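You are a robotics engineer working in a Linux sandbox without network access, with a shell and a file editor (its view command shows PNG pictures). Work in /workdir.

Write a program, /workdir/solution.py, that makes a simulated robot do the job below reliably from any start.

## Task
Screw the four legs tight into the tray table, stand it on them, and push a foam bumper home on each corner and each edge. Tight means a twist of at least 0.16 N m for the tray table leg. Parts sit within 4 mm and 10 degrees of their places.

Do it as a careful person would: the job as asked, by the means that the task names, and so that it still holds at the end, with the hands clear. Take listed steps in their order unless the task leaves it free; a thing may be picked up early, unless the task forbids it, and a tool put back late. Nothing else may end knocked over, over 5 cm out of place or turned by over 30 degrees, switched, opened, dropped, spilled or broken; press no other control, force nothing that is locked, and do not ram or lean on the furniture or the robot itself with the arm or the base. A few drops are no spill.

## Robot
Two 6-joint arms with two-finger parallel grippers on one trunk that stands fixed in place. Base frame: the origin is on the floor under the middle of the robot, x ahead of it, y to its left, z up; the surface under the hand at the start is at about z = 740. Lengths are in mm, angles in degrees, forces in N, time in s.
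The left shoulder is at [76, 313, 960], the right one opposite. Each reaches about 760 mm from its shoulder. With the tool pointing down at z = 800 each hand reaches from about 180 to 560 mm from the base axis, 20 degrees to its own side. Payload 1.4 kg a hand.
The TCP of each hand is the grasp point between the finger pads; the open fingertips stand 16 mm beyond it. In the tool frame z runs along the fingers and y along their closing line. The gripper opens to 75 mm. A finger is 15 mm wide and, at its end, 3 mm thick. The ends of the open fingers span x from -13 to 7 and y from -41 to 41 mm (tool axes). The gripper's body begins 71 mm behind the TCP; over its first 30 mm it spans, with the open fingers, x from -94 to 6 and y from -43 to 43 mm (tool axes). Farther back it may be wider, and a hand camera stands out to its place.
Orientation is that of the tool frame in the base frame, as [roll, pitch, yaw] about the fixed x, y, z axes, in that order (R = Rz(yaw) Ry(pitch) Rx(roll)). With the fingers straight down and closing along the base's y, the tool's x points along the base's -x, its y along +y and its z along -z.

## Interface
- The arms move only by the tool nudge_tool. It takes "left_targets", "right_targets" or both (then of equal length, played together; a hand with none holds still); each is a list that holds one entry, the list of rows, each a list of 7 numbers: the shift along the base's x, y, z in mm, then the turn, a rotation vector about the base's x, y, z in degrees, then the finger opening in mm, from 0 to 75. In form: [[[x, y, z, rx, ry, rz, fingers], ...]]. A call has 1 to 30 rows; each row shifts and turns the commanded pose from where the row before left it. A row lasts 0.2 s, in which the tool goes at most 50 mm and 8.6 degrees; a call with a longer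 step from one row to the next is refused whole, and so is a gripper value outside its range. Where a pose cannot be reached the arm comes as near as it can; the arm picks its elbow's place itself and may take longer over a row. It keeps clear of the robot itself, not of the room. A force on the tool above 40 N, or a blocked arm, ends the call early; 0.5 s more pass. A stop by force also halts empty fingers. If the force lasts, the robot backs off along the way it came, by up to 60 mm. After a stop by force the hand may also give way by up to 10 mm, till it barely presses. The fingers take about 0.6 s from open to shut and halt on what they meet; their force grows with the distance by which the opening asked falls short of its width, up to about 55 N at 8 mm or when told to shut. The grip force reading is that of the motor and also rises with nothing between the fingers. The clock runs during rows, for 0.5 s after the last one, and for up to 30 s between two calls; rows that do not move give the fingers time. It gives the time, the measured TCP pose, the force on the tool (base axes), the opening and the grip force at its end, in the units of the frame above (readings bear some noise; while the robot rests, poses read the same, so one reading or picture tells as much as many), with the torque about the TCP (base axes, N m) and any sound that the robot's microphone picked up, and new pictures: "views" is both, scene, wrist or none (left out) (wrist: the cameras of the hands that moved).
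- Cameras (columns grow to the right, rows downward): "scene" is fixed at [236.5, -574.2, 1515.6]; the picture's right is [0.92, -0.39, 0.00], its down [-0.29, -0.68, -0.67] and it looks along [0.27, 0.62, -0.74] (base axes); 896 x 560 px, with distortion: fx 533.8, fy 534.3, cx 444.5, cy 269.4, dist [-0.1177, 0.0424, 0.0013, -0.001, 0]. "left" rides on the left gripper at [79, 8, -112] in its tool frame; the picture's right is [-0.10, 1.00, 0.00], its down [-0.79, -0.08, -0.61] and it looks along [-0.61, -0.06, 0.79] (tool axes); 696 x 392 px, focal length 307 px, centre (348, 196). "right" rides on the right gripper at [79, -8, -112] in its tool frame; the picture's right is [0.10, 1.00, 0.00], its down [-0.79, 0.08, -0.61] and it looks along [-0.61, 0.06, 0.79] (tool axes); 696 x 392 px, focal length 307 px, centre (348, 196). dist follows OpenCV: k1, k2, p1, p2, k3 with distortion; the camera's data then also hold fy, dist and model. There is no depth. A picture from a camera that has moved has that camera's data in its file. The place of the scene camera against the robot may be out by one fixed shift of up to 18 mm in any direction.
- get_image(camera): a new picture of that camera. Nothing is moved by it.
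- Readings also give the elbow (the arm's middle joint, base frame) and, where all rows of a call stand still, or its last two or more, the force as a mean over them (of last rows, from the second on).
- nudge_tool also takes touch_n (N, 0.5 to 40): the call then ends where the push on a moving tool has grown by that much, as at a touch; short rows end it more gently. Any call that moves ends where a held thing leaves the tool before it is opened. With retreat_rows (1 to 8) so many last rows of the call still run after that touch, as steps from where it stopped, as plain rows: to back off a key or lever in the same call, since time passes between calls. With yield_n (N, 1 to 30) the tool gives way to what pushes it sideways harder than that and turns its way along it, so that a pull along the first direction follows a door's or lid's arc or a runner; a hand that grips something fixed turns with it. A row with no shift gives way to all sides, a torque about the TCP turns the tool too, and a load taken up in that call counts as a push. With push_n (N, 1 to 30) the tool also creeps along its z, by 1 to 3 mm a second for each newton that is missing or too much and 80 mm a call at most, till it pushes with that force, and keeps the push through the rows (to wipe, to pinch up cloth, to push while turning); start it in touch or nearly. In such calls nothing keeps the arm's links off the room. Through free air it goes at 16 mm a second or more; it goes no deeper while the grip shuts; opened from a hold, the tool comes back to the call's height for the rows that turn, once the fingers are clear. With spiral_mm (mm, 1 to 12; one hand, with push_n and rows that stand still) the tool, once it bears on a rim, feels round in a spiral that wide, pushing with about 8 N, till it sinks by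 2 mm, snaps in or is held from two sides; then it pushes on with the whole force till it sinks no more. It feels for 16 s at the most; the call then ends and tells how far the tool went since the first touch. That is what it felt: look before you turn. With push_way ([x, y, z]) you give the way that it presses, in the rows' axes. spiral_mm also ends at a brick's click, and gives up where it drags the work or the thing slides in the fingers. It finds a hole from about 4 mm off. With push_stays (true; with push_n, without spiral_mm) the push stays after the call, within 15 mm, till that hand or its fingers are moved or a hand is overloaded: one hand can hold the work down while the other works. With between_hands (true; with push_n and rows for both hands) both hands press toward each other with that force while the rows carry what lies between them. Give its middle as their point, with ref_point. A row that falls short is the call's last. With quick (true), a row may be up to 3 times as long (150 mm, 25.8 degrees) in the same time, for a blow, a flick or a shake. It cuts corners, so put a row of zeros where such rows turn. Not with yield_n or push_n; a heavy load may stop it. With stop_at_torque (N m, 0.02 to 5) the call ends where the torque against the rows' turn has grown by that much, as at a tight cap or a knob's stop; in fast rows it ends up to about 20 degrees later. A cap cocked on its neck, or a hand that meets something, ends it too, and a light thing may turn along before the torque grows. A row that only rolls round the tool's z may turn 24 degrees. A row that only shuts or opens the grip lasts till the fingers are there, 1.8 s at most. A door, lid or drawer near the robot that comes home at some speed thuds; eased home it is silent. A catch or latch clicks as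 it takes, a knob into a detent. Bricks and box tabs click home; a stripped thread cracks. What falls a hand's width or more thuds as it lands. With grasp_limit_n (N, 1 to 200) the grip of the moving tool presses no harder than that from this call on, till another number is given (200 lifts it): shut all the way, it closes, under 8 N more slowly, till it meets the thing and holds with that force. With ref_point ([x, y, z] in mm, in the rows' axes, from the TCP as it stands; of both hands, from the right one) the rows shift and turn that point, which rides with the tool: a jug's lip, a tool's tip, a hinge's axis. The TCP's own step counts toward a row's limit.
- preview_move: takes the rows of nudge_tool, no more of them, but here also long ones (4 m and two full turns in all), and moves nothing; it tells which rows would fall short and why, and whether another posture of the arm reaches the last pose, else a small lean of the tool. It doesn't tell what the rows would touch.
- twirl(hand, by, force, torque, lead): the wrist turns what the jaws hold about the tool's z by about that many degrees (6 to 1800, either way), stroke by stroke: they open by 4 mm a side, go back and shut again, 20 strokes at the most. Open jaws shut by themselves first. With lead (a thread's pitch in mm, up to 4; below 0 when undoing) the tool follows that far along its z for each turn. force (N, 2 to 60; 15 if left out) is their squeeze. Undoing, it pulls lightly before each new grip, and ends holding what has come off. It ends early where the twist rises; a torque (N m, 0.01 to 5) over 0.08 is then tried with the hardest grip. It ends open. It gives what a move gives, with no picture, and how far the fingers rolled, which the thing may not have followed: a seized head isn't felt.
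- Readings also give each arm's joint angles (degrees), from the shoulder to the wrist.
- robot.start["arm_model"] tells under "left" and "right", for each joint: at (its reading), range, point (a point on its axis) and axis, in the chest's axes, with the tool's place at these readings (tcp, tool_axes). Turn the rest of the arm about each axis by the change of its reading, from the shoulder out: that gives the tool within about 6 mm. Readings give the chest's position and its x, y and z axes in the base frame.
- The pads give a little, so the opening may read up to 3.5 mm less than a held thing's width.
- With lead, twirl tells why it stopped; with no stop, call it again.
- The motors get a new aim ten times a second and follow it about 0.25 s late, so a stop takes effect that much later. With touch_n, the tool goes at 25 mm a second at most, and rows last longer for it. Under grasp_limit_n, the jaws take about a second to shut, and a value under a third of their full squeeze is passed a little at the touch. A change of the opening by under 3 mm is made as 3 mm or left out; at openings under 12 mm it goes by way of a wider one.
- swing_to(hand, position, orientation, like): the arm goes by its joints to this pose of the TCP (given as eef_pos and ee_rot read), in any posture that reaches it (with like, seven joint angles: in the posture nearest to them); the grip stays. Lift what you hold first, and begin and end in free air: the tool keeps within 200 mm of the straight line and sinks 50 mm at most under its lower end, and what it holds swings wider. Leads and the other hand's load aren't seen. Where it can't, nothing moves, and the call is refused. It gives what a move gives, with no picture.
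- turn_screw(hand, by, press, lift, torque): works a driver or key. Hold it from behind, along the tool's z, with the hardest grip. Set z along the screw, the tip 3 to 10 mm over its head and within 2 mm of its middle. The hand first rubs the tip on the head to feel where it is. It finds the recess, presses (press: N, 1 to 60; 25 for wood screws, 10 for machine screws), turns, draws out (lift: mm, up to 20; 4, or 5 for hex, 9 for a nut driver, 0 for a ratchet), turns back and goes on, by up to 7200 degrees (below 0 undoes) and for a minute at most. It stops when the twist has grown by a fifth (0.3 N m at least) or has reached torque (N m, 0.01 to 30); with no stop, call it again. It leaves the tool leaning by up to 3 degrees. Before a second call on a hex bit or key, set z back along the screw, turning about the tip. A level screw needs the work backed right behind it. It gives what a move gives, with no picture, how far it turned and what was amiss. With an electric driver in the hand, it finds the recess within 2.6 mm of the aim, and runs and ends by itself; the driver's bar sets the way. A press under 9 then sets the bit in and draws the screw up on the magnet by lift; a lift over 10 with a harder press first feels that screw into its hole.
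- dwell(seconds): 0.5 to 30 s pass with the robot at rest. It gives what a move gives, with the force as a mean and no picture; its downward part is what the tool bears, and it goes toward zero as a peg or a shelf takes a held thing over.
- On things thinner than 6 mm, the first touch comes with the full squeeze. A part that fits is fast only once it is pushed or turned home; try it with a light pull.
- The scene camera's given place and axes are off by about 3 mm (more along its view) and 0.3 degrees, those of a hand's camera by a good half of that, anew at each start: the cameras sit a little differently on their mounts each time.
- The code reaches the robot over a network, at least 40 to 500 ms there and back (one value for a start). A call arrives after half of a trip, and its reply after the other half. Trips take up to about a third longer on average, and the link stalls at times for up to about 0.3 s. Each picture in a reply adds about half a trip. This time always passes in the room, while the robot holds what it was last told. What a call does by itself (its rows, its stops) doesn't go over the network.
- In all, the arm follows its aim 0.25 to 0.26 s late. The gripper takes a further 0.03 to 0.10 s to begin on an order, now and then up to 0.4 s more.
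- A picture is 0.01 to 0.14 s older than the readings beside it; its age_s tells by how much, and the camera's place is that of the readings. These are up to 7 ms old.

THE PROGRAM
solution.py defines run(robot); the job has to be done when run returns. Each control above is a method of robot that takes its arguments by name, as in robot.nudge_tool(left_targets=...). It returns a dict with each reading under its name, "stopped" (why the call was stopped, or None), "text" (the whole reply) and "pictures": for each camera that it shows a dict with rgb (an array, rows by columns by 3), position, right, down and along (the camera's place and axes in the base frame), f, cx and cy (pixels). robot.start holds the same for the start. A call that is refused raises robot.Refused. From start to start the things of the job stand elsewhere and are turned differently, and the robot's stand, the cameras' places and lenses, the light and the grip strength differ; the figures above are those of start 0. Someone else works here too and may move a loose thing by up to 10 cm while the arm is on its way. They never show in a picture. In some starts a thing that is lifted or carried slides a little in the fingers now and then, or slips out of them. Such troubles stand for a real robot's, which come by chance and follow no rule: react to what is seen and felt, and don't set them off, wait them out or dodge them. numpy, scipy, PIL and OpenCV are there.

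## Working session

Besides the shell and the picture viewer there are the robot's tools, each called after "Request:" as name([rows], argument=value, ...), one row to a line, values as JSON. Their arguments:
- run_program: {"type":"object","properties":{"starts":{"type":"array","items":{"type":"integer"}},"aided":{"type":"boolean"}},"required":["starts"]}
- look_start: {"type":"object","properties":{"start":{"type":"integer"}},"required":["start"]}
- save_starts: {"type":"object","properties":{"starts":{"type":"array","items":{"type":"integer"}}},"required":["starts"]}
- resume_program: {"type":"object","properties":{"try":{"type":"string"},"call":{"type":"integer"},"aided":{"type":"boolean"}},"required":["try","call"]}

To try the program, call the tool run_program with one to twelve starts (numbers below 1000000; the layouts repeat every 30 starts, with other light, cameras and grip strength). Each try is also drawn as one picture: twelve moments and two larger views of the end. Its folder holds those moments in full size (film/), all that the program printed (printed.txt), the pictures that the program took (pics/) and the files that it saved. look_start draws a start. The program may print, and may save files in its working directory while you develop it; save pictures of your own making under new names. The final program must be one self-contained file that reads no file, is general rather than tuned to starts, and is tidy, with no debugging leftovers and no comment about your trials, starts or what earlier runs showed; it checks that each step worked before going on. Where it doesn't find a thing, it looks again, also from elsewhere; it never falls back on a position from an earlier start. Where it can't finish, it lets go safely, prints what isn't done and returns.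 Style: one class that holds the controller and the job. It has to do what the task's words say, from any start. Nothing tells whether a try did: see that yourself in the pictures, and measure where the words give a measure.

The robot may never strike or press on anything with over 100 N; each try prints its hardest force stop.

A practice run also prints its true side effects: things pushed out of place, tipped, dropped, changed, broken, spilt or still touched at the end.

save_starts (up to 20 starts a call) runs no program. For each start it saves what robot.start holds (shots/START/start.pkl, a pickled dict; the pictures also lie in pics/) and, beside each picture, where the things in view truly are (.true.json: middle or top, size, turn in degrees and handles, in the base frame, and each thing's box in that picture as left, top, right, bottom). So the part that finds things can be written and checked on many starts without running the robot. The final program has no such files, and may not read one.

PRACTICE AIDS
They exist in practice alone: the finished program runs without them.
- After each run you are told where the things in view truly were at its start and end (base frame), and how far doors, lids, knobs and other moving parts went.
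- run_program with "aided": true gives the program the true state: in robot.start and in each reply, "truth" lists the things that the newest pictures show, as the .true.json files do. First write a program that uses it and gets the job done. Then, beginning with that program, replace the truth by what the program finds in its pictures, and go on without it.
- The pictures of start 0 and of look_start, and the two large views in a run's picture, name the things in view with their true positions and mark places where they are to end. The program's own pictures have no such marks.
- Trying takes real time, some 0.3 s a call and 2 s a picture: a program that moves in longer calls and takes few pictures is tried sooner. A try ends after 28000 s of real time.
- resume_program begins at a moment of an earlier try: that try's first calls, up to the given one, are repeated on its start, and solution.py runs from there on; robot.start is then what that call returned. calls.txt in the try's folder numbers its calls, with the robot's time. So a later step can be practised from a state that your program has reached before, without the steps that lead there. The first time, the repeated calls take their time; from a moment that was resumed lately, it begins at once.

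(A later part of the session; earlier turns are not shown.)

```bash
cd /workdir; cat src/i_bumpers.py
```

```text
    # ----------------------------------------------------------------------------------- bumpers

    def upright(self, name):
        """The half turn, if one is needed, that gives a bumper's frame an upward z axis."""
        return np.eye(4) if self.place(name)[2, 2] > 0 else FLIPPED[self.things[name].kind]

    def seat_frame(self, kind, index):
        return self.place("tray") @ SEATS[kind][index]

    def wrist_load(self, hand, poses, forces):
        """The readings at these poses, and the commands that exert these forces there."""
        joints = self.joints_for(hand, poses)
        frames = chain(hand, joints)
        return joints, joints + torques(frames, frames[..., 6, :3, 3], forces) / STIFFNESS

    def seat_costs(self, hand, kind, index, ignore):
        """For each grasp on a bumper, how awkward it is to bring it onto the rim at this place."""
        entries = ENTRIES[kind]
        ways = self.seat_frame(kind, index) @ entries.poses[:, [0, 1, -2, -1]] @ entries.grasp[:, None]
        ways = np.concatenate([ways, ways[:, -1:] @ WITHDRAWING[1]], 1)
        return self.feasible(hand, ways, entries.cost, 34, ignore, 0.3, 200)

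    def pick_costs(self, hand, name, costs=0):
        """Adds to the cost of each grasp that of picking the bumper up with it."""
        grasps = self.place(name) @ self.upright(name) @ ENTRIES[self.things[name].kind].grasp
        return self.feasible(hand, grasps[:, None] @ WITHDRAWING, costs, FOAM_OPENING, [name], 1.5, 200)

    def plan_hold(self, hand, name, way, push, watched):
        """Where the other hand best presses on the table against a push at the end of a way, or None."""
        other, table, count = OTHER[hand], self.place("tray"), 4000
        spots = carry(table, self.random.uniform((-120, -75, -6), (120, 75, -6), (count, 3)))
        yaw, lean, side, roll = self.random.uniform((-10, -25, -35, -110), (10, 50, 35, 110), (count, 4)).T
        poses = (shift(*spots.T) @ pointing_down(heading(spots - BASE[other]) + yaw, lean, side)
                 @ spin(2, roll) @ shift(-2, 0, -16))
        if self.arms[other].held:
            poses[0], spots[0] = self.place(other), carry(self.place(other), np.array([[2, 0, 16]]))[0]
        force, borne = -HOLD_DOWN * Z - COUNTER * push * [1, 1, 0], TABLE_WEIGHT + HOLD_DOWN - push[2]
        spots, pushed = spots - table[:3, 3], way[-1, :3, 3] - table[:3, 3]
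        centre = (HOLD_DOWN * spots - push[2] * pushed + (1 - COUNTER) * push * (TABLE_HEIGHT - BOARD_TOP)) / borne
        room = (STUDS[0, :2] - np.abs(centre @ table[:3, :2])).min(1)
        turning = (np.cross(pushed - centre, push) + np.cross(spots - centre, force))[:, 2]
        joints, commands = self.wrist_load(other, poses, force)
        costs = ((turning / borne / 25) ** 2 + 20 / np.maximum(room, 1)
                 + (length((commands - joints)[:, 3:]) / 14) ** 2)
        costs -= 3 * self.in_sight(other, poses @ self.arms[other].lens, watched, 0).mean(1)
        costs[(room < 5) | (slack(commands) < 0) | (poses[:, 2, 2] > -0.7)] = np.inf
        costs[0] -= 2.5 * bool(self.arms[other].held)
        costs = self.feasible(other, poses[:, None] @ WITHDRAWING, costs, 0, ["tray", name], enough=300)
        best = np.argsort(costs)[:min(300, np.isfinite(costs).sum())]
        if not len(best):
            return None
        own = self.spheres_at(hand, self.joints_for(hand, way), 34).reshape(-1, 4)
        gaps = between(self.spheres_at(other, joints[best], 0), own)
        seated, pushing = self.wrist_load(hand, way[-1], push)
        for share in (0.5, 1, 1.2):
            gaps = np.minimum(gaps, between(
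                self.spheres_at(other, joints[best] + share * (commands - joints)[best], 0),
                self.spheres_at(hand, seated + share * (pushing - seated), 34)))
        costs = np.where(gaps > 30, costs[best] + 80 / np.maximum(gaps, 1), np.inf)
        return inverse(table) @ poses[best[np.argmin(costs)]] if np.isfinite(costs.min()) else None

    def plan_fitting(self, names, index):
        """The bumper, hand, entry and hold on the table with which this place is best filled, or None."""
        kind, options = self.things[names[0]].kind, []
        for hand in HANDS:
            at_seat = self.seat_costs(hand, kind, index, names)
            for name in names if np.isfinite(at_seat.min()) else ():
                costs = self.pick_costs(hand, name, at_seat)
                options += [(costs[i], name, hand, i) for i in np.argsort(costs)[:3] if np.isfinite(costs[i])]
        for cost, name, hand, i in sorted(options)[:5]:
            entry = SimpleNamespace(**{key: values[i] for key, values in vars(ENTRIES[kind]).items()})
            way = self.seat_frame(kind, index) @ entry.poses[[0, 1, -1]] @ entry.grasp
            push = self.plan_push(name, index, entry.poses[-1], hands=[hand], earlier=way)
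            if push:
                return SimpleNamespace(name=name, index=index, hand=hand, entry=entry, hold=push.hold, cost=cost)
        return None

    def plan_push(self, name, index, lying, endwise=False, hands=HANDS, earlier=np.zeros((0, 4, 4))):
        """The hand, its pose on a bumper that lies like this from its place, and the hold; or None."""
        kind, options = self.things[name].kind, []
        seat, line = self.seat_frame(kind, index), push_line(kind, lying, endwise)
        touches, overhangs, costs = TOUCHES[kind]
        touches, slants = line.face @ touches, np.tan(np.maximum(overhangs - 12, 0) * RAD)
        pushes = line.share * PUSHES[1] * ((seat @ line.goal)[:3, :3] @ line.inward - np.outer(slants, Z))
        ways = seat @ np.array([lying @ shift(*up * Z - 8 * line.inward) for up in (35, 0)] + [line.goal]) @ touches[:, None]
        for hand in hands:
            joints, commands = self.wrist_load(hand, ways[:, -1], pushes)
            totals = costs + (length(commands - joints) / 25) ** 2 + np.maximum(-slack(commands), 0) / 2
            totals = self.feasible(hand, ways, np.where(slack(commands) > -8, totals, np.inf),
                                   PUSH_OPENING[kind], [name]) + 2 * bool(self.arms[hand].held)
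            options += [(totals[i], hand, i) for i in np.argsort(totals)[:4] if np.isfinite(totals[i])]
        samples = SHAPES[kind].samples[::20, 0]
        on_rim = samples[np.argsort(-carry(lying, samples) @ INWARD[kind] - 0.3 * length(samples))[:12]]
        for cost, hand, i in sorted(options):
            hold = self.plan_hold(hand, name, np.concatenate([earlier, ways[i]]), pushes[i], carry(seat @ lying, on_rim))
            if hold is not None:
                return SimpleNamespace(hand=hand, touch=touches[i], slant=slants[i], hold=hold, cost=cost, line=line)
        return None

    def places_on_top(self, name):
        """Poses in which a bumper could lie upright on the standing table."""
        table, kind = self.place("tray") @ spin(0, 180), SHAPES[self.things[name].kind]
        x, y, yaw = self.random.uniform((-130, -80, 0), (130, 80, 360), (3000, 3)).T
        poses = shift(x, y, TRAY_HALF[2] + FOAM_HALF) @ spin(2, yaw)
        spheres = placed_spheres(poses, kind.spheres)
        poses = table @ poses[(np.abs(spheres[..., :2]) < TRAY_HALF[:2] - FOAM_LIP - 22).all((1, 2))][:300]
        others = [other for other in BUMPERS if other != name and self.things[other].seat is None]
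        return poses if not len(poses) else poses[self.gap_from(others, placed_spheres(poses, kind.spheres)) > 25]

    def plan_passing(self, name, index):
        """How to lay a bumper on the table top so that it can be taken to this place from there, or None."""
        kind, poses, upright = self.things[name].kind, self.places_on_top(name), self.upright(name)
        grasps, wishes = ENTRIES[kind].grasp, np.full(len(poses), np.inf)
        for hand in HANDS if len(poses) else ():
            at_seat = self.seat_costs(hand, kind, index, [name])
            best = np.argsort(at_seat)[:min(12, np.isfinite(at_seat).sum())]
            if len(best):
                picks = (poses[:, None] @ grasps[best]).reshape(-1, 1, 4, 4) @ WITHDRAWING
                totals = self.rate(hand, picks)[1].reshape(len(poses), -1) + at_seat[best]
                wishes = np.minimum(wishes, np.sort(totals)[:, :3].mean(1))
        fine = np.isfinite(wishes)
        return self.plan_move(name, HANDS, upright @ grasps, ENTRIES[kind].cost, FOAM_OPENING,
                              poses[fine] @ upright, 2 * wishes[fine])

    def hold_table(self, hand, pose):
        """Presses the shut fingers on the table top."""
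        if self.arms[hand].held:
            if length(difference(self.place("tray") @ pose, self.place(hand))) < 4:
                return
            self.release(hand, 0)
        self.arms[hand].opening = 0.0
        poses = self.place("tray") @ pose @ shift(0, 0, np.array([-40, -25, -12, -4, 0, 0]))
        self.travel(hand, self.joints_for(hand, poses[0]), hold=0)
        self.exert({hand: (poses[1:], np.outer([0, 0, 0, 0, -STEADYING], Z))}, 0.5, least=np.array([1, 1, 1, 1, 2]))
        self.arms[hand].held = "tray"
        self.loosen("tray", (1, 1, 0, 0, 0, 0.4))

    def lying(self, name, index):
        """A bumper's upright pose in the frame of one of its places."""
        return inverse(self.seat_frame(self.things[name].kind, index)) @ self.place(name) @ self.upright(name)

    def watch_bumper(self, hand, index):
        """Looks at the bumper in the hand from both hands; tells how it lies from its place."""
        name = self.arms[hand].held
        self.loosen(name, (1, 0.5, 1, 1, 1.5, 1), self.place(hand))
        self.loosen("tray", (1, 1, 0, 0, 0, 0.4))
        for view in self.pictures(hand, OTHER[hand]):
            self.absorb(view)
        if self.arms[hand].width < 3:
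            raise RuntimeError(f"the {name} slipped out of the fingers")
        L("   off", difference(self.lying(name, index), np.eye(4)), self.true_lying(name, index), self.arms[hand].width)
        return self.lying(name, index)

    def fit_bumper(self, plan):
        """Picks a bumper up and works its slot onto the rim, far enough for it to stay there."""
        name, index, hand, entry = plan.name, plan.index, plan.hand, plan.entry
        kind, upright = self.things[name].kind, self.upright(name)

        def way():
            return self.holding(hand, self.seat_frame(kind, index) @ entry.poses @ upright)

        def hover(share):
            """Close to the rim, foam that the fingers have squashed springs back and can be gripped hard."""
            dips = share * (self.arms[hand].width < 26) * np.array([0, 3 if name in CORNERS else 9, 0])
            inward = self.seat_frame(kind, index)[:3, :3] @ INWARD[kind]
            self.glide(hand, shift(*np.outer(inward, dips)) @ way()[1], 0.35, least=3)

        self.pick_up(hand, name, upright @ entry.grasp, FOAM_OPENING, FOAM_WIDTH, 12)
        self.travel(hand, self.joints_for(hand, way()[0]))
        self.hold_table(OTHER[hand], plan.hold)
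        for _ in range(3):
            hover(1)
            if self.arms[hand].width < 26:
                self.watch_bumper(hand, index)
                hover(1.5)
            if self.arms[hand].width > 26:
                self.grip(hand, 0, grasp_limit_n=45)
            self.watch_bumper(hand, index)
            self.mark("entry")
            seat, tools = self.seat_frame(kind, index), way()[1:]
            forces = entry.forces[1:] @ seat[:3, :3].T
            levers = carry(seat @ entry.poses[1:], entry.lip[None])[:, 0] - tools[:, :3, 3]
            self.exert({hand: (tools, forces, np.cross(levers, forces) / 1000)}, 0.25, 2, least=4)
            self.show("entered", hand)
            lying = self.watch_bumper(hand, index)
            miss = carry(lying, entry.lip[None])[0] - carry(entry.poses[-1], entry.lip[None])[0]
            L("   miss", miss)
            if miss @ unit(entry.forces[3] * [1, 1, 0]) > -11 and abs(miss[2]) < 9:
                self.lay_on_rim(name, index, lying)
                self.relax(hand)
                return self.release(hand, 36)
        raise RuntimeError(f"the {name} didn't go onto the rim")

    def lay_on_rim(self, name, index, lying):
        """Takes a bumper to lie level on the rim, shifted and turned like this from its place."""
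        self.seat(name, index, SEATS[self.things[name].kind][index] @ shift(*lying[:2, 3], 0)
                  @ spin(2, heading(lying[:3, 0])) @ self.upright(name), (3, 3, 0.3, 0.7, 0.7, 3 if name in CORNERS else 1.5))

    def watch_rim(self, hand, name, guesses):
        """Looks at a bumper on the rim, trying several guesses of how it lies; tells whether one held."""
        index, view, before, results = self.things[name].seat, self.pictures(hand)[0], self.snapshot(), []
        for lying in guesses:
            self.restore(before)
            self.lay_on_rim(name, index, lying)
            support = self.absorb(view)
            found = support.get(name, SimpleNamespace(share=0, worst=0))
            results.append((found.share + found.worst, self.is_seen(name, support), self.snapshot()))
            if found.share > 0.88 and found.worst > 0.7:
                break
        _, is_seen, best = max(results, key=lambda result: result[0])
        self.restore(best)
        L("   rim", [round(float(r[0]), 1) for r in results], difference(self.lying(name, index), np.eye(4)), self.true_lying(name, index))
        return is_seen

    def push_home(self, name):
        """Pushes on a bumper that is on the rim, while the other hand bears against it, till it snaps home.

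        The push first goes the way that the bumper has still to slide, then straight onto the rim.
        """
        thing, upright, endwise = self.things[name], self.upright(name), self.pushes[name] % 2 == 1
        kind, index = thing.kind, thing.seat
        plan = self.plan_push(name, index, self.lying(name, index), endwise)
        if plan is None:
            raise RuntimeError(f"the {name} can't be pushed from anywhere")
        hand, other, line = plan.hand, OTHER[plan.hand], plan.line

        def behind(back, up=0):
            return self.place(name) @ upright @ shift(*up * Z - back * line.inward) @ plan.touch

        if self.arms[hand].held:
            self.release(hand, 0)
        self.arms[hand].opening = PUSH_OPENING[kind]
        self.travel(hand, self.joints_for(hand, behind(8, 35)), hold=2)
        self.hold_table(other, plan.hold)
        if not self.watch_rim(hand, name, [self.lying(name, index) @ spin(2, turn) for turn in (0, -6, 6)]):
            self.find_on_rim(hand, name)
            self.travel(hand, self.joints_for(hand, behind(8, 35)))
        self.glide(hand, behind(8))
        self.settle(hand, behind(8), (4, 4, 2.5, 3, 3, 3), 1)
        seat, lying, snaps = self.seat_frame(kind, index), self.lying(name, index), self.snaps
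        sliding = push_line(kind, lying, endwise).sliding if name in CORNERS else line.sliding
        ways = np.array([sliding] * 4 + [line.goal[:3, :3] @ line.inward] * 4) @ seat[:3, :3].T - plan.slant * Z
        shares = line.share * np.array([0, 0.15, 0.8, 0.8, 1, 1, 0, 0])[:, None]
        pushes = PUSHES[min(self.firmness[name], len(PUSHES) - 1)] * shares * ways
        bearing = -COUNTER * pushes * [1, 1, 0] - (STEADYING + shares * (HOLD_DOWN - STEADYING)) * Z
        self.pushes[name] += 1
        self.exert({hand: (np.array([behind(2), behind(0)] + [seat @ line.goal @ plan.touch] * 6), pushes),
                    other: (np.array([self.place(other)] * 8), bearing)},
                   0.7, at_once=True, may_stop=True, least=np.array([1, 2, 7, 2, 3, 2, 5, 1]))
        self.show(f"pushed {pushes[[2, 4]].ravel()}", hand)
        felt = (inverse(seat) @ self.place(hand) @ inverse(plan.touch))[:3, 3]
        self.loosen("tray", (3, 3, 0, 0, 0, 1.2))
        self.glide(hand, shift(*25 * Z - 10 * ways[-1] * [1, 1, 0]) @ self.place(hand), 0.7, 2)
        if self.snaps > snaps:
            self.watch_rim(hand, name, [np.eye(4)])
            self.firmness.update({like: min(self.firmness[name], 2) for like in BUMPERS
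                                  if self.things[like].kind == kind})
        else:
            guesses = sorted([*bumper_stops(kind), lying, line.goal],
                             key=lambda stop: length((stop[:3, 3] - felt) * (INWARD[kind] > 0)))
            if not self.watch_rim(hand, name, guesses):
                self.find_on_rim(hand, name)
            self.firmness[name] += self.is_home(name)
        if self.snaps > snaps or self.firmness[name] > len(PUSHES):
            self.done.add(name)
            self.release(other, 0)

    def find_on_rim(self, hand, name):
        """Takes a better look at a bumper that should be on the rim."""
        kind, index = self.things[name].kind, self.things[name].seat
        lying = self.lying(name, index)
        self.look_at(carry(self.place(name), SHAPES[kind].probes[:14]), [name, "tray"], [hand], facing=Z)
        if not self.watch_rim(hand, name, [lying, *bumper_stops(kind)]):
            self.put(name, self.place(name), np.ones(6))
            self.things[name].lost = True
            raise RuntimeError(f"the {name} has come off the rim")

    def is_home(self, name):
        """Whether both ends of each of a bumper's slots lie down on the rim."""
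        kind, lying = self.things[name].kind, self.lying(name, self.things[name].seat)
        ends = block((-1, 1), [0], [0]) * SHAPES[kind].solids[0].half[0]
        return ((carry(lying, ends) - ends)[:, INWARD[kind] > 0]).min() > -2.2

    def next_bumper_step(self):
        """Fits the next bumper, corners first and far places first, or lays it where it can be taken from."""
        if self.things["tray"].lost:
            self.confirm("tray")
        for name in BUMPERS:
            if self.things[name].seat is not None and name not in self.done:
                return self.push_home(name)
        for kind in SEATS:
            names = [name for name in BUMPERS if self.things[name].kind == kind]
            loose = [name for name in names if self.things[name].seat is None]
            free = set(range(len(names))) - {self.things[name].seat for name in names}
            places = sorted(free, key=lambda index: -self.seat_frame(kind, index)[0, 3])
            for index in places:
                plan = self.plan_fitting(loose, index)
                if plan:
                    return self.fit_bumper(plan)
            for index in places:
                for name in loose:
                    plan = self.plan_passing(name, index)
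                    if plan:
                        self.pick_up(plan.hand, name, plan.grasp, FOAM_OPENING, FOAM_WIDTH, 10)
                        return self.set_down(plan.hand, plan.target, FOAM_OPENING)
        raise RuntimeError("no bumper can be brought to its place")
```

```bash
cd /workdir; cat src/c_clearance.py
```

```text
# ------------------------------------------------------------------------------------ clearance

# Spheres as (x, z, radius) in a finger's plane, and as (x, y, z, radius) in the frames of the links.
FINGER_SPHERES = np.array([
    [-2, 14, 1.6], [6, 14, 1.6], [-8, 5, 2], [6, 5, 2], [-13, -3, 2.3], [5.5, -3, 2.3],
    [-19, -12, 2.8], [-7, -12, 2.8], [5, -12, 2.8], [-29, -28, 6], [-13, -28, 6], [2, -28, 6],
    [-42, -50, 11], [-22, -50, 11], [-3, -50, 11], [-64, -64, 11], [-84, -68, 11]])
BODY_SPHERES = np.array([[x, y, -86, 17] for x in (-79, -44, -9) for y in (-28, 0, 28)]
                        + [[-44, 0, -122, 34], [15, 0, -125, 16], [48, 0, -125, 16], [88, 0, -125, 30]])
LINK_SPHERES = {1: np.array([[0, 0, z, 48] for z in (135, 200, 264)]),
                2: np.array([[-60, 0, z, 40] for z in (20, 75, 130, 185, 240)]),
                3: np.array([[0, 0, 37, 38], [-35, 0, 70, 34], [0, 0, 74, 38]])}


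def hand_spheres(opening):
    """The spheres, as rows of place and radius, that cover a hand; the fingers' come first."""
    x, z, radius = FINGER_SPHERES.T
    return np.concatenate([np.c_[x, side * (opening / 2 + radius), z, radius] for side in (-1, 1)]
                          + [BODY_SPHERES])


def arm_spheres(frames, opening):
    groups = {6: hand_spheres(opening), **LINK_SPHERES}
    return np.concatenate([placed_spheres(frames[..., link, :, :], spheres)
                           for link, spheres in groups.items()], -2)


def placed_spheres(pose, spheres):
    centres = carry(pose, spheres[..., :3])
    return np.concatenate([centres, np.broadcast_to(spheres[..., 3:], centres.shape[:-1] + (1,))], -1)


ROBOT_SOLIDS = [solid((-100, 174), (-440, 440), (780, 860))] + [
    solid((10, 110), (y - 50, y + 50), (860, 985), True) for y in (-300, 300)]


def gap_to(part, pose, spheres):
    """The distance of each sphere from a solid of a thing that has this pose."""
    local = np.abs(carry(inverse(pose @ part.frame), spheres[..., :3]))
    excess = local - part.half
    if part.is_round:
        excess = np.stack([length(local[..., :2]) - part.half[0], excess[..., 2]], -1)
    return length(np.maximum(excess, 0)) + np.minimum(excess.max(-1), 0) - spheres[..., 3]


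def between(first, second):
    """The least distance between two sets of spheres."""
    offsets = first[..., :, None, :] - second[..., None, :, :] * [1, 1, 1, -1]
    return (length(offsets[..., :3]) - offsets[..., 3]).min((-1, -2))


def subdivided(path, step):
    """A path of joint angles with no joint moving by more than step from point to point."""
    counts = np.ceil(np.abs(np.diff(path, axis=0)).max(1) / step + 1e-6).astype(int)
    return np.concatenate([path[:1]] + [np.linspace(a, b, count + 1)[1:]
                                        for a, b, count in zip(path, path[1:], counts)])


def straight(start, end, count):
    """Poses on the straight way from start, which is left out, to end."""
    twist = difference(end, start)
    return np.array([moved(start, twist * (i + 1) / count) for i in range(count)])


FINGER_TAPER = 28.0
PUSH_OPENING = {"corner bumper": 28.0, "long bumper": 0.0, "short bumper": 0.0}


def tip_height(poses, opening):
    """The height at which the fingers end."""
    spheres = placed_spheres(poses, hand_spheres(opening)[:2 * len(FINGER_SPHERES)])
    return (spheres[..., 2] - spheres[..., 3]).min(-1)


def gap_to_kind(kind, poses, opening):
    """The distance of a hand at these poses from a thing of this kind that lies at the origin."""
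    spheres = placed_spheres(poses, hand_spheres(opening))
    return np.min([gap_to(part, np.eye(4), spheres) for part in SHAPES[kind].solids], (0, 2))


def bumper_grasps(kind):
    """Grasps across an upright bumper with their costs, and for each the way that brings it onto the rim.

    Tilted, the part of the slot that is farthest from the fingers slides down the rim till its upper
    lip lands on the top, and is then pressed on.  The held part stays out, so that there is room for
    the inner finger.  An edge bumper's end goes on well short of the corner bumper and then slides
    up to it.  The ways and their forces are in the frame of the bumper's place.
    """
    is_corner, half = kind == "corner bumper", SHAPES[kind].solids[0].half[0]
    spots = [37] if is_corner else (-45, -25, -5) if half > 100 else (-45, -33)
    along, lean, roll = grid(spots, np.arange(-60, 61, 7.5), (0, 180))
    grasps = shift(along, 4, 0) @ pointing_down(0, lean) @ spin(2, roll)
    grasps = grasps @ shift(0, 0, (tip_height(grasps, FOAM_OPENING) + 10) / np.cos(lean * RAD))
    # Each step: along, out, up, tilt, share of the yaw; then the forces along, inward and down.
    if is_corner:
        mirror, lip, yaw = np.eye(4)[[1, 0, 2, 3]], shift(40, FOAM_LIP, TRAY_HALF[2]), 0 * along
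        grasps = mirror @ grasps @ np.diag([1, -1, 1, 1])
        steps = [(-29, 34, 40, 9, 0, 0, 0, 0), (-27, 24, 6, 9, 0, 0, 0, 0), (-29, 17, 7, 9, 0, 0, 1.5, 0),
                 (-29, 16, -1, 9, 0, 0, 2, 3.5), (-29, 11, 0, 3, 0, 0, 4, 3), (-29, 2, 0, 0, 0, 0, 5, 1)]
    else:
        mirror, lip = np.diag([-1, 1, 1, 1]), shift(half, FOAM_LIP, TRAY_HALF[2])
        yaw = np.arcsin(26 / (half - along - 14)) / RAD
        steps = [(0, 36, 40, 9, 0, 0, 0, 0), (0, 33, 5, 9, 0, 0, 0, 0), (-13, 25, 8, 9, 1, 0, 0, 0),
                 (-13, 17, 8, 9, 1, 0, 1, 0), (-13, 16, -2, 9, 1, 0, 1.5, 3), (-13, 11, -1, 3, 1, 0, 2.5, 2.5),
                 (-13, 2, 0, 0, 1, 0, 3, 0.5), (-3, 3, 0, 0, 1, 7, 1.5, 0)]
    steps = np.array(steps, float)
    aside, out, up, tilt, askew = steps.T[:5]
    ways = shift(aside, -out, up) @ lip @ spin(2, np.outer(yaw, askew)) @ spin(0, -tilt) @ inverse(lip)
    forces = steps[:, 5:] * [1, 1, -1]
    entries = [SimpleNamespace(poses=flip @ ways[i] @ flip, forces=forces @ flip[:3, :3], lip=(flip @ lip)[:3, 3],
                               grasp=flip @ grasps[i] @ np.diag([1, np.linalg.det(flip), 1, 1]),
                               cost=(lean[i] / 50) ** 2 + (not is_corner) * (half - along[i]) / 100)
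               for flip in (np.eye(4), mirror) for i in np.flatnonzero(gap_to_kind(kind, grasps, 38) > 0)]
    return SimpleNamespace(**{key: np.array([vars(entry)[key] for entry in entries]) for key in vars(entries[0])})


def bumper_touches(kind):
    """Poses in which the fingers' edges touch an upright bumper's back, how they overhang it, and their costs."""
    opening = PUSH_OPENING[kind]
    turn, lean, side, roll = grid([0] if opening else (-25, 0, 25), np.arange(-37.5, 46, 7.5),
                                  np.arange(-24, 25, 8), (0, 180))
    overhang = np.where(roll, 0, FINGER_TAPER) - lean
    poses = pointing_down(heading(INWARD[kind]) + turn, lean, side) @ spin(2, roll)
    tips = np.interp(overhang, (-35, -15), (-5, -10)) - opening / 2 * np.abs(poses[:, 2, 1])
    poses = shift(0, 0, tips - tip_height(poses, opening)) @ shift(*-70 * INWARD[kind]) @ poses
    for _ in range(12):
        poses = shift(*np.outer(INWARD[kind], gap_to_kind(kind, poses, opening))) @ poses
    costs = (np.maximum(overhang, -10 - overhang).clip(0) / 20) ** 2 + (side / (16 if opening else 30)) ** 2 + (turn / 35) ** 2
    keep = (overhang < 40) & (length(poses[:, :2, 3]) < 32)
    return poses[keep], overhang[keep], costs[keep]


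def push_line(kind, lying, endwise):
    """How to push a bumper that lies like this from its place: on which face, which ways, and to where.

    An edge bumper that lies askew is pushed where its lips meet the rim, and toward the end that is
    on already, so that the other end clears its corner bumper.  If that didn't, it is pushed endwise.
    """
    inward, half, tip = INWARD[kind], SHAPES[kind].solids[0].half[0], np.sign(lying[1, 0])
    line = SimpleNamespace(face=np.eye(4), inward=inward, goal=np.eye(4), share=1,
                           sliding=unit(inward - np.minimum(lying[:3, 3], 0) * (inward > 0)))
    if kind != "corner bumper" and abs(lying[1, 0]) > 0.04:
        if endwise:
            return SimpleNamespace(face=shift(tip * (FOAM_BACK - half), -4, 0) @ spin(2, -90 * tip), inward=tip * X,
                                   goal=lying @ shift(5 * tip, 0, 0), share=0.65, sliding=tip * lying[:3, 0])
        line.face = shift(np.clip((-15 - lying[1, 3]) / lying[1, 0], -half / 3, half / 3), 0, 0)
        line.goal, line.sliding = shift(3 * tip, 0, 0), inward + 0.3 * tip * X
    return line


def bumper_stops(kind):
    """Poses, from its place, in which a bumper comes to a stop on the rim."""
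    if kind == "corner bumper":
        angle = np.array([-20, -10, 0, 10, 20])
        out = 49 * np.sin(angle * RAD)
        ramp = out * np.tan(angle * RAD)
        return shift(np.where(angle < 0, out, ramp), np.where(angle < 0, ramp, -out), 0) @ spin(2, angle)
    first, last = -np.transpose([(0, 0), (0, 9), (9, 0), (0, 20), (20, 0), (9, 9), (0, 32), (32, 0)])
    return shift(0, (first + last) / 2, 0) @ spin(2, (last - first) / (2 * SHAPES[kind].solids[0].half[0] * RAD))


ENTRIES = {kind: bumper_grasps(kind) for kind in SEATS}
TOUCHES = {kind: bumper_touches(kind) for kind in SEATS}
PUSHES, STEADYING, HOLD_DOWN, COUNTER = (18.0, 23.0, 27.0, 31.0), 15.0, 26.0, 0.5
WITHDRAWING = shift(0, 0, np.array([0, -45]))
MIRROR = {"left": np.ones(6), "right": np.array([-1, 1, 1, 1, -1, -1.0])}
PARKED = np.array([35, -15, 100, 80, 0, 0.0])
SURVEY = np.array([[-30, 0, 90, 80, 0, 0], [-25, 27, 62, 80, -40, 100], [30, 15, 90, 80, 20, 60],
                   [15, 15, 90, 80, 40, -60], [-15, 30, 75, 80, -40, -100.0]])
```

```bash
cd /workdir; cat src/e_motion.py
```

```text
    # ------------------------------------------------------------------------------------ moving

    def read(self, reply):
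        self.snaps += "snap" in reply["text"]
        for hand, arm in self.arms.items():
            joints, finer = from_readings(hand, reply[hand + "_joint angles"]), solve(hand, read_pose(reply, hand))
            joints = finer if np.abs(finer - joints).max() < 0.4 else joints
            arm.width = reply[hand + "_grip_width"]
            if np.abs(joints - arm.joints).max() + np.abs(arm.command - joints - arm.lag).max() > 0.02:
                self.set_joints(hand, joints, arm.command - joints)

    def take_over(self, hand):
        """Commands the arm to where it is: a stop, or many rows, leave its command unknown."""
        arm = self.arms[hand]
        arm.command = arm.aim = np.clip(arm.joints, LOWEST, HIGHEST)
        arm.load, arm.way, arm.lag, arm.placed = np.zeros(6), np.zeros(6), np.zeros(6), None
        arm.rows = 0
        pose = tool(hand, arm.command)
        angles = Rotation.from_matrix(pose[:3, :3]).as_euler("xyz", degrees=True)
        try:
            self.read(self.robot.swing_to(hand=hand, position=pose[:3, 3].tolist(),
                                          orientation=angles.tolist(),
                                          like=to_readings(hand, arm.command)))
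        except self.robot.Refused:
            pass

    def friction(self, hand, joints):
        """How far each joint's command has to lead for it to move."""
        return self.arms[hand].friction + LOADED_FRICTION * np.abs(own_weight(chain(hand, joints)))

    def rows_for(self, tracks, hold, stretch=1):
        """Turns tracks of aims and loads into rows that make up for friction and the slow wrist."""
        commands = {}
        for hand, track in tracks.items():
            arm = self.arms[hand]
            track = np.concatenate([track, track[-1:].repeat(hold, 0)])
            steps = np.diff(track, axis=0)[:, :6]
            lead = np.concatenate([(steps[:-1] + steps[1:]) / 2, np.zeros((1, 6))]) * LEAD_ROWS
            commands[hand] = [arm.command]
            for point, step, ahead, friction in zip(track[1:], steps, lead, self.friction(hand, track[1:, :6])):
                arm.way = np.where(np.abs(step) > 0.01, np.sign(step), arm.way)
                commands[hand].append(np.clip(
                    point[:6] + point[6:] + ahead + arm.bias + arm.way * friction, LOWEST, HIGHEST))
            arm.rows += len(steps)
            arm.aim, arm.load, arm.command = track[-1, :6], track[-1, 6:], commands[hand][-1]
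        for _ in range(6):
            poses = {hand: tool(hand, np.array(joints)) for hand, joints in commands.items()}
            rows = {hand: difference(pose[1:], pose[:-1]) for hand, pose in poses.items()}
            too_long = np.any([(length(row[:, :3]) > 49 * stretch) | (length(row[:, 3:]) > 8.5 * stretch)
                               for row in rows.values()], 0)
            if not too_long.any():
                break
            for joints in commands.values():
                for i in np.flatnonzero(too_long)[::-1]:
                    joints.insert(i + 1, (joints[i] + joints[i + 1]) / 2)
        return {hand: np.c_[row, np.full(len(row), self.arms[hand].opening)] for hand, row in rows.items()}

    def send(self, rows, **options):
        """Plays rows; after a stop, takes the arms over where they are.  Tells why it stopped."""
        count = len(next(iter(rows.values())))
        for first in range(0, count, 30):
            targets = {hand + "_targets": [row[first:first + 30].tolist()] for hand, row in rows.items()}
            self.reply = self.robot.nudge_tool(**targets, **options)
            self.read(self.reply)
            if self.reply["stopped"]:
                reply = self.reply
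                for hand in rows:
                    self.take_over(hand)
                return reply["stopped"]
        return None

    def drive(self, paths, pace=1.0, hold=1, loads=None, fingers=(None, None), at_once=False,
              least=1e-3, may_stop=False, **options):
        """Moves arms together through joint angles.

        Loads are command offsets that make forces; fingers are openings for before and after;
        least is the least number of rows for each step.  At once means in one call: an arm that
        ends a call under a heavy load counts as blocked.
        """
        points = {}
        for hand, path in paths.items():
            arm, path = self.arms[hand], np.reshape(path, (-1, 6))
            load = np.broadcast_to(0 if loads is None else loads[hand], path.shape)
            start = np.r_[arm.joints if loads is None else arm.aim, arm.load]
            points[hand] = np.vstack([start, np.c_[path, load]])
            arm.opening = arm.opening if fingers[0] is None else float(fingers[0])
        rows_needed = least
        for hand, track in points.items():
            poses = tool(hand, track[:, :6] + track[:, 6:])
            steps = difference(poses[1:], poses[:-1])
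            rows_needed = np.maximum(rows_needed, np.max(
                [length(steps[:, :3]) / 38, length(steps[:, 3:]) / 6.5,
                 np.abs(np.diff(track, axis=0)).max(1) / 7], 0) / pace)
        clock = np.r_[0, np.cumsum(rows_needed)]
        if at_once:
            clock *= min(1, 22.9 / clock[-1])
        parts, is_quick = int(np.ceil(clock[-1] / 23)), bool(pace > 1.1)
        before = {hand: self.arms[hand].joints for hand in paths}
        for part in range(parts):
            count = int(np.ceil(clock[-1] / parts * 1.1 + min(clock[-1], 1.5) - 0.3)) or 1
            speeds = np.minimum(np.minimum(np.arange(count) + 1, count - np.arange(count)), 2.5)
            times = (part + np.r_[0, np.cumsum(speeds)] / speeds.sum()) * clock[-1] / parts
            tracks = {hand: np.transpose([np.interp(times, clock, column) for column in track.T])
                      for hand, track in points.items()}
            rows = self.rows_for(tracks, hold if part == parts - 1 else 0, 3 if is_quick else 1)
            for hand in paths:
                if part == 0 and fingers[0] is not None:
                    rows[hand] = np.vstack([self.finger_row(hand, fingers[0]), rows[hand]])
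                if part == parts - 1 and fingers[1] is not None:
                    rows[hand] = np.vstack([rows[hand], self.finger_row(hand, fingers[1])])
            stopped = self.send(rows, **options, **({"quick": True} if is_quick else {}))
            if stopped and may_stop:
                return
            if stopped:
                raise RuntimeError(f"a move was stopped: {stopped}")
        if loads is None and hold >= 2 and fingers[1] is None:
            for hand in paths:
                self.learn_friction(hand, before[hand])

    def learn_friction(self, hand, before):
        arm = self.arms[hand]
        miss = (arm.aim - arm.joints) * (np.abs(arm.aim - before) > 1)
        if np.abs(miss).max() < 1.6:
            arm.lessons += 1
            miss *= max(1 / (arm.lessons + 5), 0.05)
            arm.bias = np.clip(arm.bias + miss, -0.8, 0.8)
            arm.friction = np.clip(arm.friction + miss * arm.way, 0.4 * IDLE_FRICTION, 2 * IDLE_FRICTION)

    def settle(self, hand, pose, tolerances, tries=3):
        """Corrects the tool till it is within these tolerances of a pose; gives the share that it misses by."""
        arm = self.arms[hand]
        for attempt in range(tries + 1):
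            miss = np.abs(difference(pose, self.place(hand)) / tolerances).max()
            if miss < 1 or attempt == tries:
                return miss
            step = self.joints_for(hand, pose, arm.lag) - arm.joints
            worth_it = np.abs(step) > np.array([0.2, 0.1, 0.1, 0.3, 0.3, 0.5])
            start = np.where(worth_it, arm.joints, arm.aim)
            trim = np.where(step * arm.way > 0, arm.load + arm.aim - start, arm.load * ~worth_it)
            self.send(self.rows_for({hand: np.c_[[start, start + worth_it * step], [trim, trim]]}, 2))

    def glide(self, hand, poses, pace=0.4, hold=2, **options):
        """Moves the tool straight to a pose, or through several."""
        if poses.ndim == 2:
            poses = straight(self.place(hand), poses, 4)
        self.drive({hand: self.joint_path(hand, poses)}, pace, hold, **options)

    def joint_path(self, hand, poses, loads=0.0):
        """The readings along a way, with the backlash that each joint's direction brings."""
        arm = self.arms[hand]
        steps = np.diff(self.joints_for(hand, np.concatenate([[self.place(hand)], poses])), axis=0)
        ways = np.where(np.abs(steps) > 0.02, np.sign(steps), arm.way)
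        return self.joints_for(hand, poses, ways * FRICTION + loads)

    def exert(self, moves, pace=0.4, hold=1, **options):
        """Moves tools together; moves gives each hand's poses, and the forces and moments to exert there."""
        paths, loads = {}, {}
        for hand, (poses, forces, *moments) in moves.items():
            frames = chain(hand, self.joints_for(hand, poses))
            twisting = sum((joint_axes(frames) * moment[..., None, :]).sum(-1) for moment in moments)
            loads[hand] = (torques(frames, frames[:, 6, :3, 3], forces) + twisting) / STIFFNESS
            paths[hand] = self.joint_path(hand, poses, loads[hand])
        self.drive(paths, pace, hold, loads, **options)

    def relax(self, *hands):
        """Takes the strain out of arms that press on something."""
        for hand in hands:
            self.arms[hand].way = np.zeros(6)
        self.drive({hand: self.arms[hand].joints for hand in hands})

    def finger_row(self, hand, opening):
        self.arms[hand].opening = float(opening)
        return np.array([[0] * 6 + [opening]], float)

    def grip(self, hand, opening, **options):
        """Sets the fingers and gives the width that they come to."""
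        self.send({hand: self.finger_row(hand, opening)}, **options)
        return self.arms[hand].width

    def pictures(self, *hands):
        self.send({hand: self.finger_row(hand, self.arms[hand].opening) for hand in hands}, views="wrist")
        return [self.view_of(hand, self.reply["pictures"][hand]) for hand in hands]

    def look(self, hand):
        """Takes a picture and tells how well it bears out each thing."""
        return self.absorb(self.pictures(hand)[0])

    # ---------------------------------------------------------------------------------- planning

    def riders(self, name):
        """All things that move with this hand or thing."""
        return [rider for child, thing in self.things.items() if thing.parent == name
                for rider in [child] + self.riders(child)]

    def spheres_of(self, names, frame=None):
        """The spheres that cover these things, in the frame of a hand, a thing or the base."""
        return np.concatenate([np.zeros((0, 4))] + [
            placed_spheres(inverse(self.place(frame)) @ self.place(name),
                           SHAPES[self.things[name].kind].spheres) for name in names])

    def spheres_now(self, hand):
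        return arm_spheres(self.arm_now(hand)[0], self.arms[hand].width)

    def gap_from(self, names, spheres):
        """The least distance of each set of spheres from these things."""
        flat, gaps = spheres.reshape(-1, 4), [np.full(spheres.shape[:-1], 99.0)]
        low, high = (flat[:, :3] - flat[:, 3:]).min(0), (flat[:, :3] + flat[:, 3:]).max(0)
        for name in names:
            pose = self.place(name)
            for part in SHAPES[self.things[name].kind].solids:
                middle = (pose @ part.frame)[:3, 3]
                if length(middle - np.clip(middle, low, high)) < length(part.half) + 40:
                    gaps.append(gap_to(part, pose, spheres))
        return np.min(gaps, (0, -1))

    def clearance(self, spheres, ignore=(), floor=True):
        """The least distance of each set of spheres from the things, the desk and the robot's stand."""
        gaps = [gap_to(part, np.eye(4), spheres) for part in ROBOT_SOLIDS]
        if floor:
            board = np.abs(spheres[..., :2] - self.place("board")[:2, 3])
            level = np.where((board < BOARD_HALF + 3 + spheres[..., 3:]).all(-1), BOARD_TOP, DESK)
            gaps.append(spheres[..., 2] - spheres[..., 3] - level)
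        names = [name for name in self.things if name not in ignore]
        return np.minimum(np.min(gaps, (0, -1)), self.gap_from(names, spheres))

    def spheres_at(self, hand, joints, opening):
        spheres = arm_spheres(self.frames(hand, joints), opening)
        spheres[..., 3] += np.clip(spheres[..., 3] - 6, 0, 4)
        return spheres

    def arm_clearance(self, hand, joints, opening, ignore=(), other=True):
        """The clearance of an arm at these readings; what it holds isn't counted."""
        spheres = self.spheres_at(hand, joints, opening)
        gaps = self.clearance(spheres, list(ignore) + self.riders(hand))
        if other:
            gaps = np.minimum(gaps, between(spheres[..., ::2, :], self.spheres_now(OTHER[hand])[::2]) - 25)
        return gaps

    def way_clearance(self, hand, joints):
        """The clearance of an arm and of what it holds, at each of these readings."""
        arm, riders = self.arms[hand], self.riders(hand)
        gaps = self.arm_clearance(hand, joints, max(arm.width, arm.opening))
        if riders:
            spheres = placed_spheres(self.frames(hand, joints)[..., 6, :, :], self.spheres_of(riders, hand))
            gaps = np.minimum(gaps, self.clearance(spheres, riders))
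            gaps = np.minimum(gaps, between(spheres, self.spheres_now(OTHER[hand])[::2]) - 15)
        return gaps

    def route(self, hand, goal):
        """A path of joint angles to the goal that keeps clear of everything, or None."""
        start = self.arms[hand].joints
        ends = np.array([start, goal])
        end_gaps, poses = self.way_clearance(hand, ends), self.frames(hand, ends)[:, 6]

        def raised(end, height, back=0):
            shares = np.array([1, 0.75, 0.5])
            options = self.joints_for(hand, shift(0, 0, height * shares) @ poses[end] @ shift(0, 0, -back * shares))
            fine = slack(options) > -25
            return np.clip(options[np.argmax(fine)], LOWEST + 2, HIGHEST - 2) if fine.any() else ends[end]

        detours = [[]] + [[raised(0, first), raised(1, second)] for first, second in
                          ((40, 40), (100, 40), (40, 100), (100, 100), (170, 170))]
        for count in range(120):
            lifts = self.random.uniform(-20, (140, 70), (2, 2)).clip(0)
            middle = (start + goal) / 2 + self.random.normal([0, -20, -10, 0, 0, 0], [15, 15, 15, 15, 15, 30])
            detours.append([raised(0, *lifts[0]), *[np.clip(middle, LOWEST + 5, HIGHEST - 5)] * (count % 2),
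                            raised(1, *lifts[1])])
        best, least = None, -8
        for detour in detours:
            path = subdivided(np.array([start, *detour, goal]), 2.5)
            run = np.r_[0, np.cumsum(length(np.diff(tool(hand, path)[:, :3, 3], axis=0)))]
            needed = np.minimum(22, np.minimum(end_gaps[0] - 2 + run / 6, end_gaps[1] - 2 + (run[-1] - run) / 6))
            spare = (self.way_clearance(hand, path) - needed).min()
            if spare > least:
                best, least = path[1:], spare
            if spare >= 0:
                break
        return best

    def travel(self, hand, goal, hold=1):
        """Takes an arm to these joint angles, moving the other one out of the way if need be."""
        other = OTHER[hand]
        may_move = not self.arms[other].held
        if self.arms[hand].rows > 150:
            self.take_over(hand)
        if may_move and between(self.spheres_at(hand, goal, 50), self.spheres_now(other)) < 90:
            self.park(other)
        path = self.route(hand, goal)
        if path is None and may_move:
            self.park(other)
            path = self.route(hand, goal)
        if path is None:
            raise RuntimeError(f"the {hand} arm has no free way")
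        self.drive({hand: path}, 1.0 if self.arms[hand].held else 1.4, hold)

    def is_parked(self, hand):
        return np.abs(self.arms[hand].joints - PARKED * MIRROR[hand]).max() < 6

    def park(self, hand):
        if not self.is_parked(hand):
            path = self.route(hand, PARKED * MIRROR[hand])
            if path is None:
                raise RuntimeError(f"the {hand} arm has no free way back")
            self.drive({hand: path}, 1.4, hold=0)

    def rate(self, hand, poses):
        """The joint angles for sequences of poses, and how awkward each is: infinite if out of reach."""
        rough = solve(hand, inverse(self.footing(hand)) @ poses) - self.arms[hand].errors[ZERO]
        room = slack(rough).min(-1)
        cost = (np.maximum(9 - room, 0) ** 2 / 20 + (np.abs(rough[..., 4]).max(-1) / 70) ** 4
                + (np.abs(rough[..., 5]).max(-1) / 130) ** 2)
        return rough, np.where(room > 2.5, cost, np.inf)

    def feasible(self, hand, poses, costs, opening, ignore=(), margin=2.5, enough=40, carried=None):
        """The costs of sequences of poses, with awkwardness and closeness added; the cheapest only.

        Carried gives things that move along, and their motion at each pose of the sequence.
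        """
        costs, checked = costs + self.rate(hand, poses)[1], np.full(len(poses), np.inf)
        order = np.argsort(costs)[:min(3000, np.isfinite(costs).sum())]
        batch = max(20, 500 // poses.shape[1])
        for first in range(0, len(order), batch):
            chosen = order[first:first + batch]
            spheres = self.spheres_at(hand, self.joints_for(hand, poses[chosen]), opening)
            gaps = self.clearance(spheres, [*ignore, *self.riders(hand), *(carried[0] if carried else ())])
            if carried:
                gaps = np.minimum(gaps, self.gap_from(carried[0], placed_spheres(inverse(carried[1]), spheres)))
            gaps = gaps.min(-1)
            checked[chosen] = np.where(gaps > margin, costs[chosen] + 4 / np.maximum(gaps, 1), np.inf)
            if np.isfinite(checked).sum() >= enough:
                break
        return checked

    # ----------------------------------------------------------------------------------- finding

    def survey(self):
        """Looks over the desk from several sides, finds all things and calibrates the arms."""
        for hand in HANDS:
            self.take_over(hand)
            self.arms[hand].opening = 0.0
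        views = []
        for joints in SURVEY:
            self.drive({hand: joints * MIRROR[hand] for hand in HANDS}, hold=2)
            views += self.pictures(*HANDS)
        if not self.search("board", views):
            raise RuntimeError("the work board was not found")
        for name in PARTS[:1] + ["leaflet"] + PARTS[1:]:
            self.search(name, views)
        self.revisit(views, list(self.things))
        self.views = views
```

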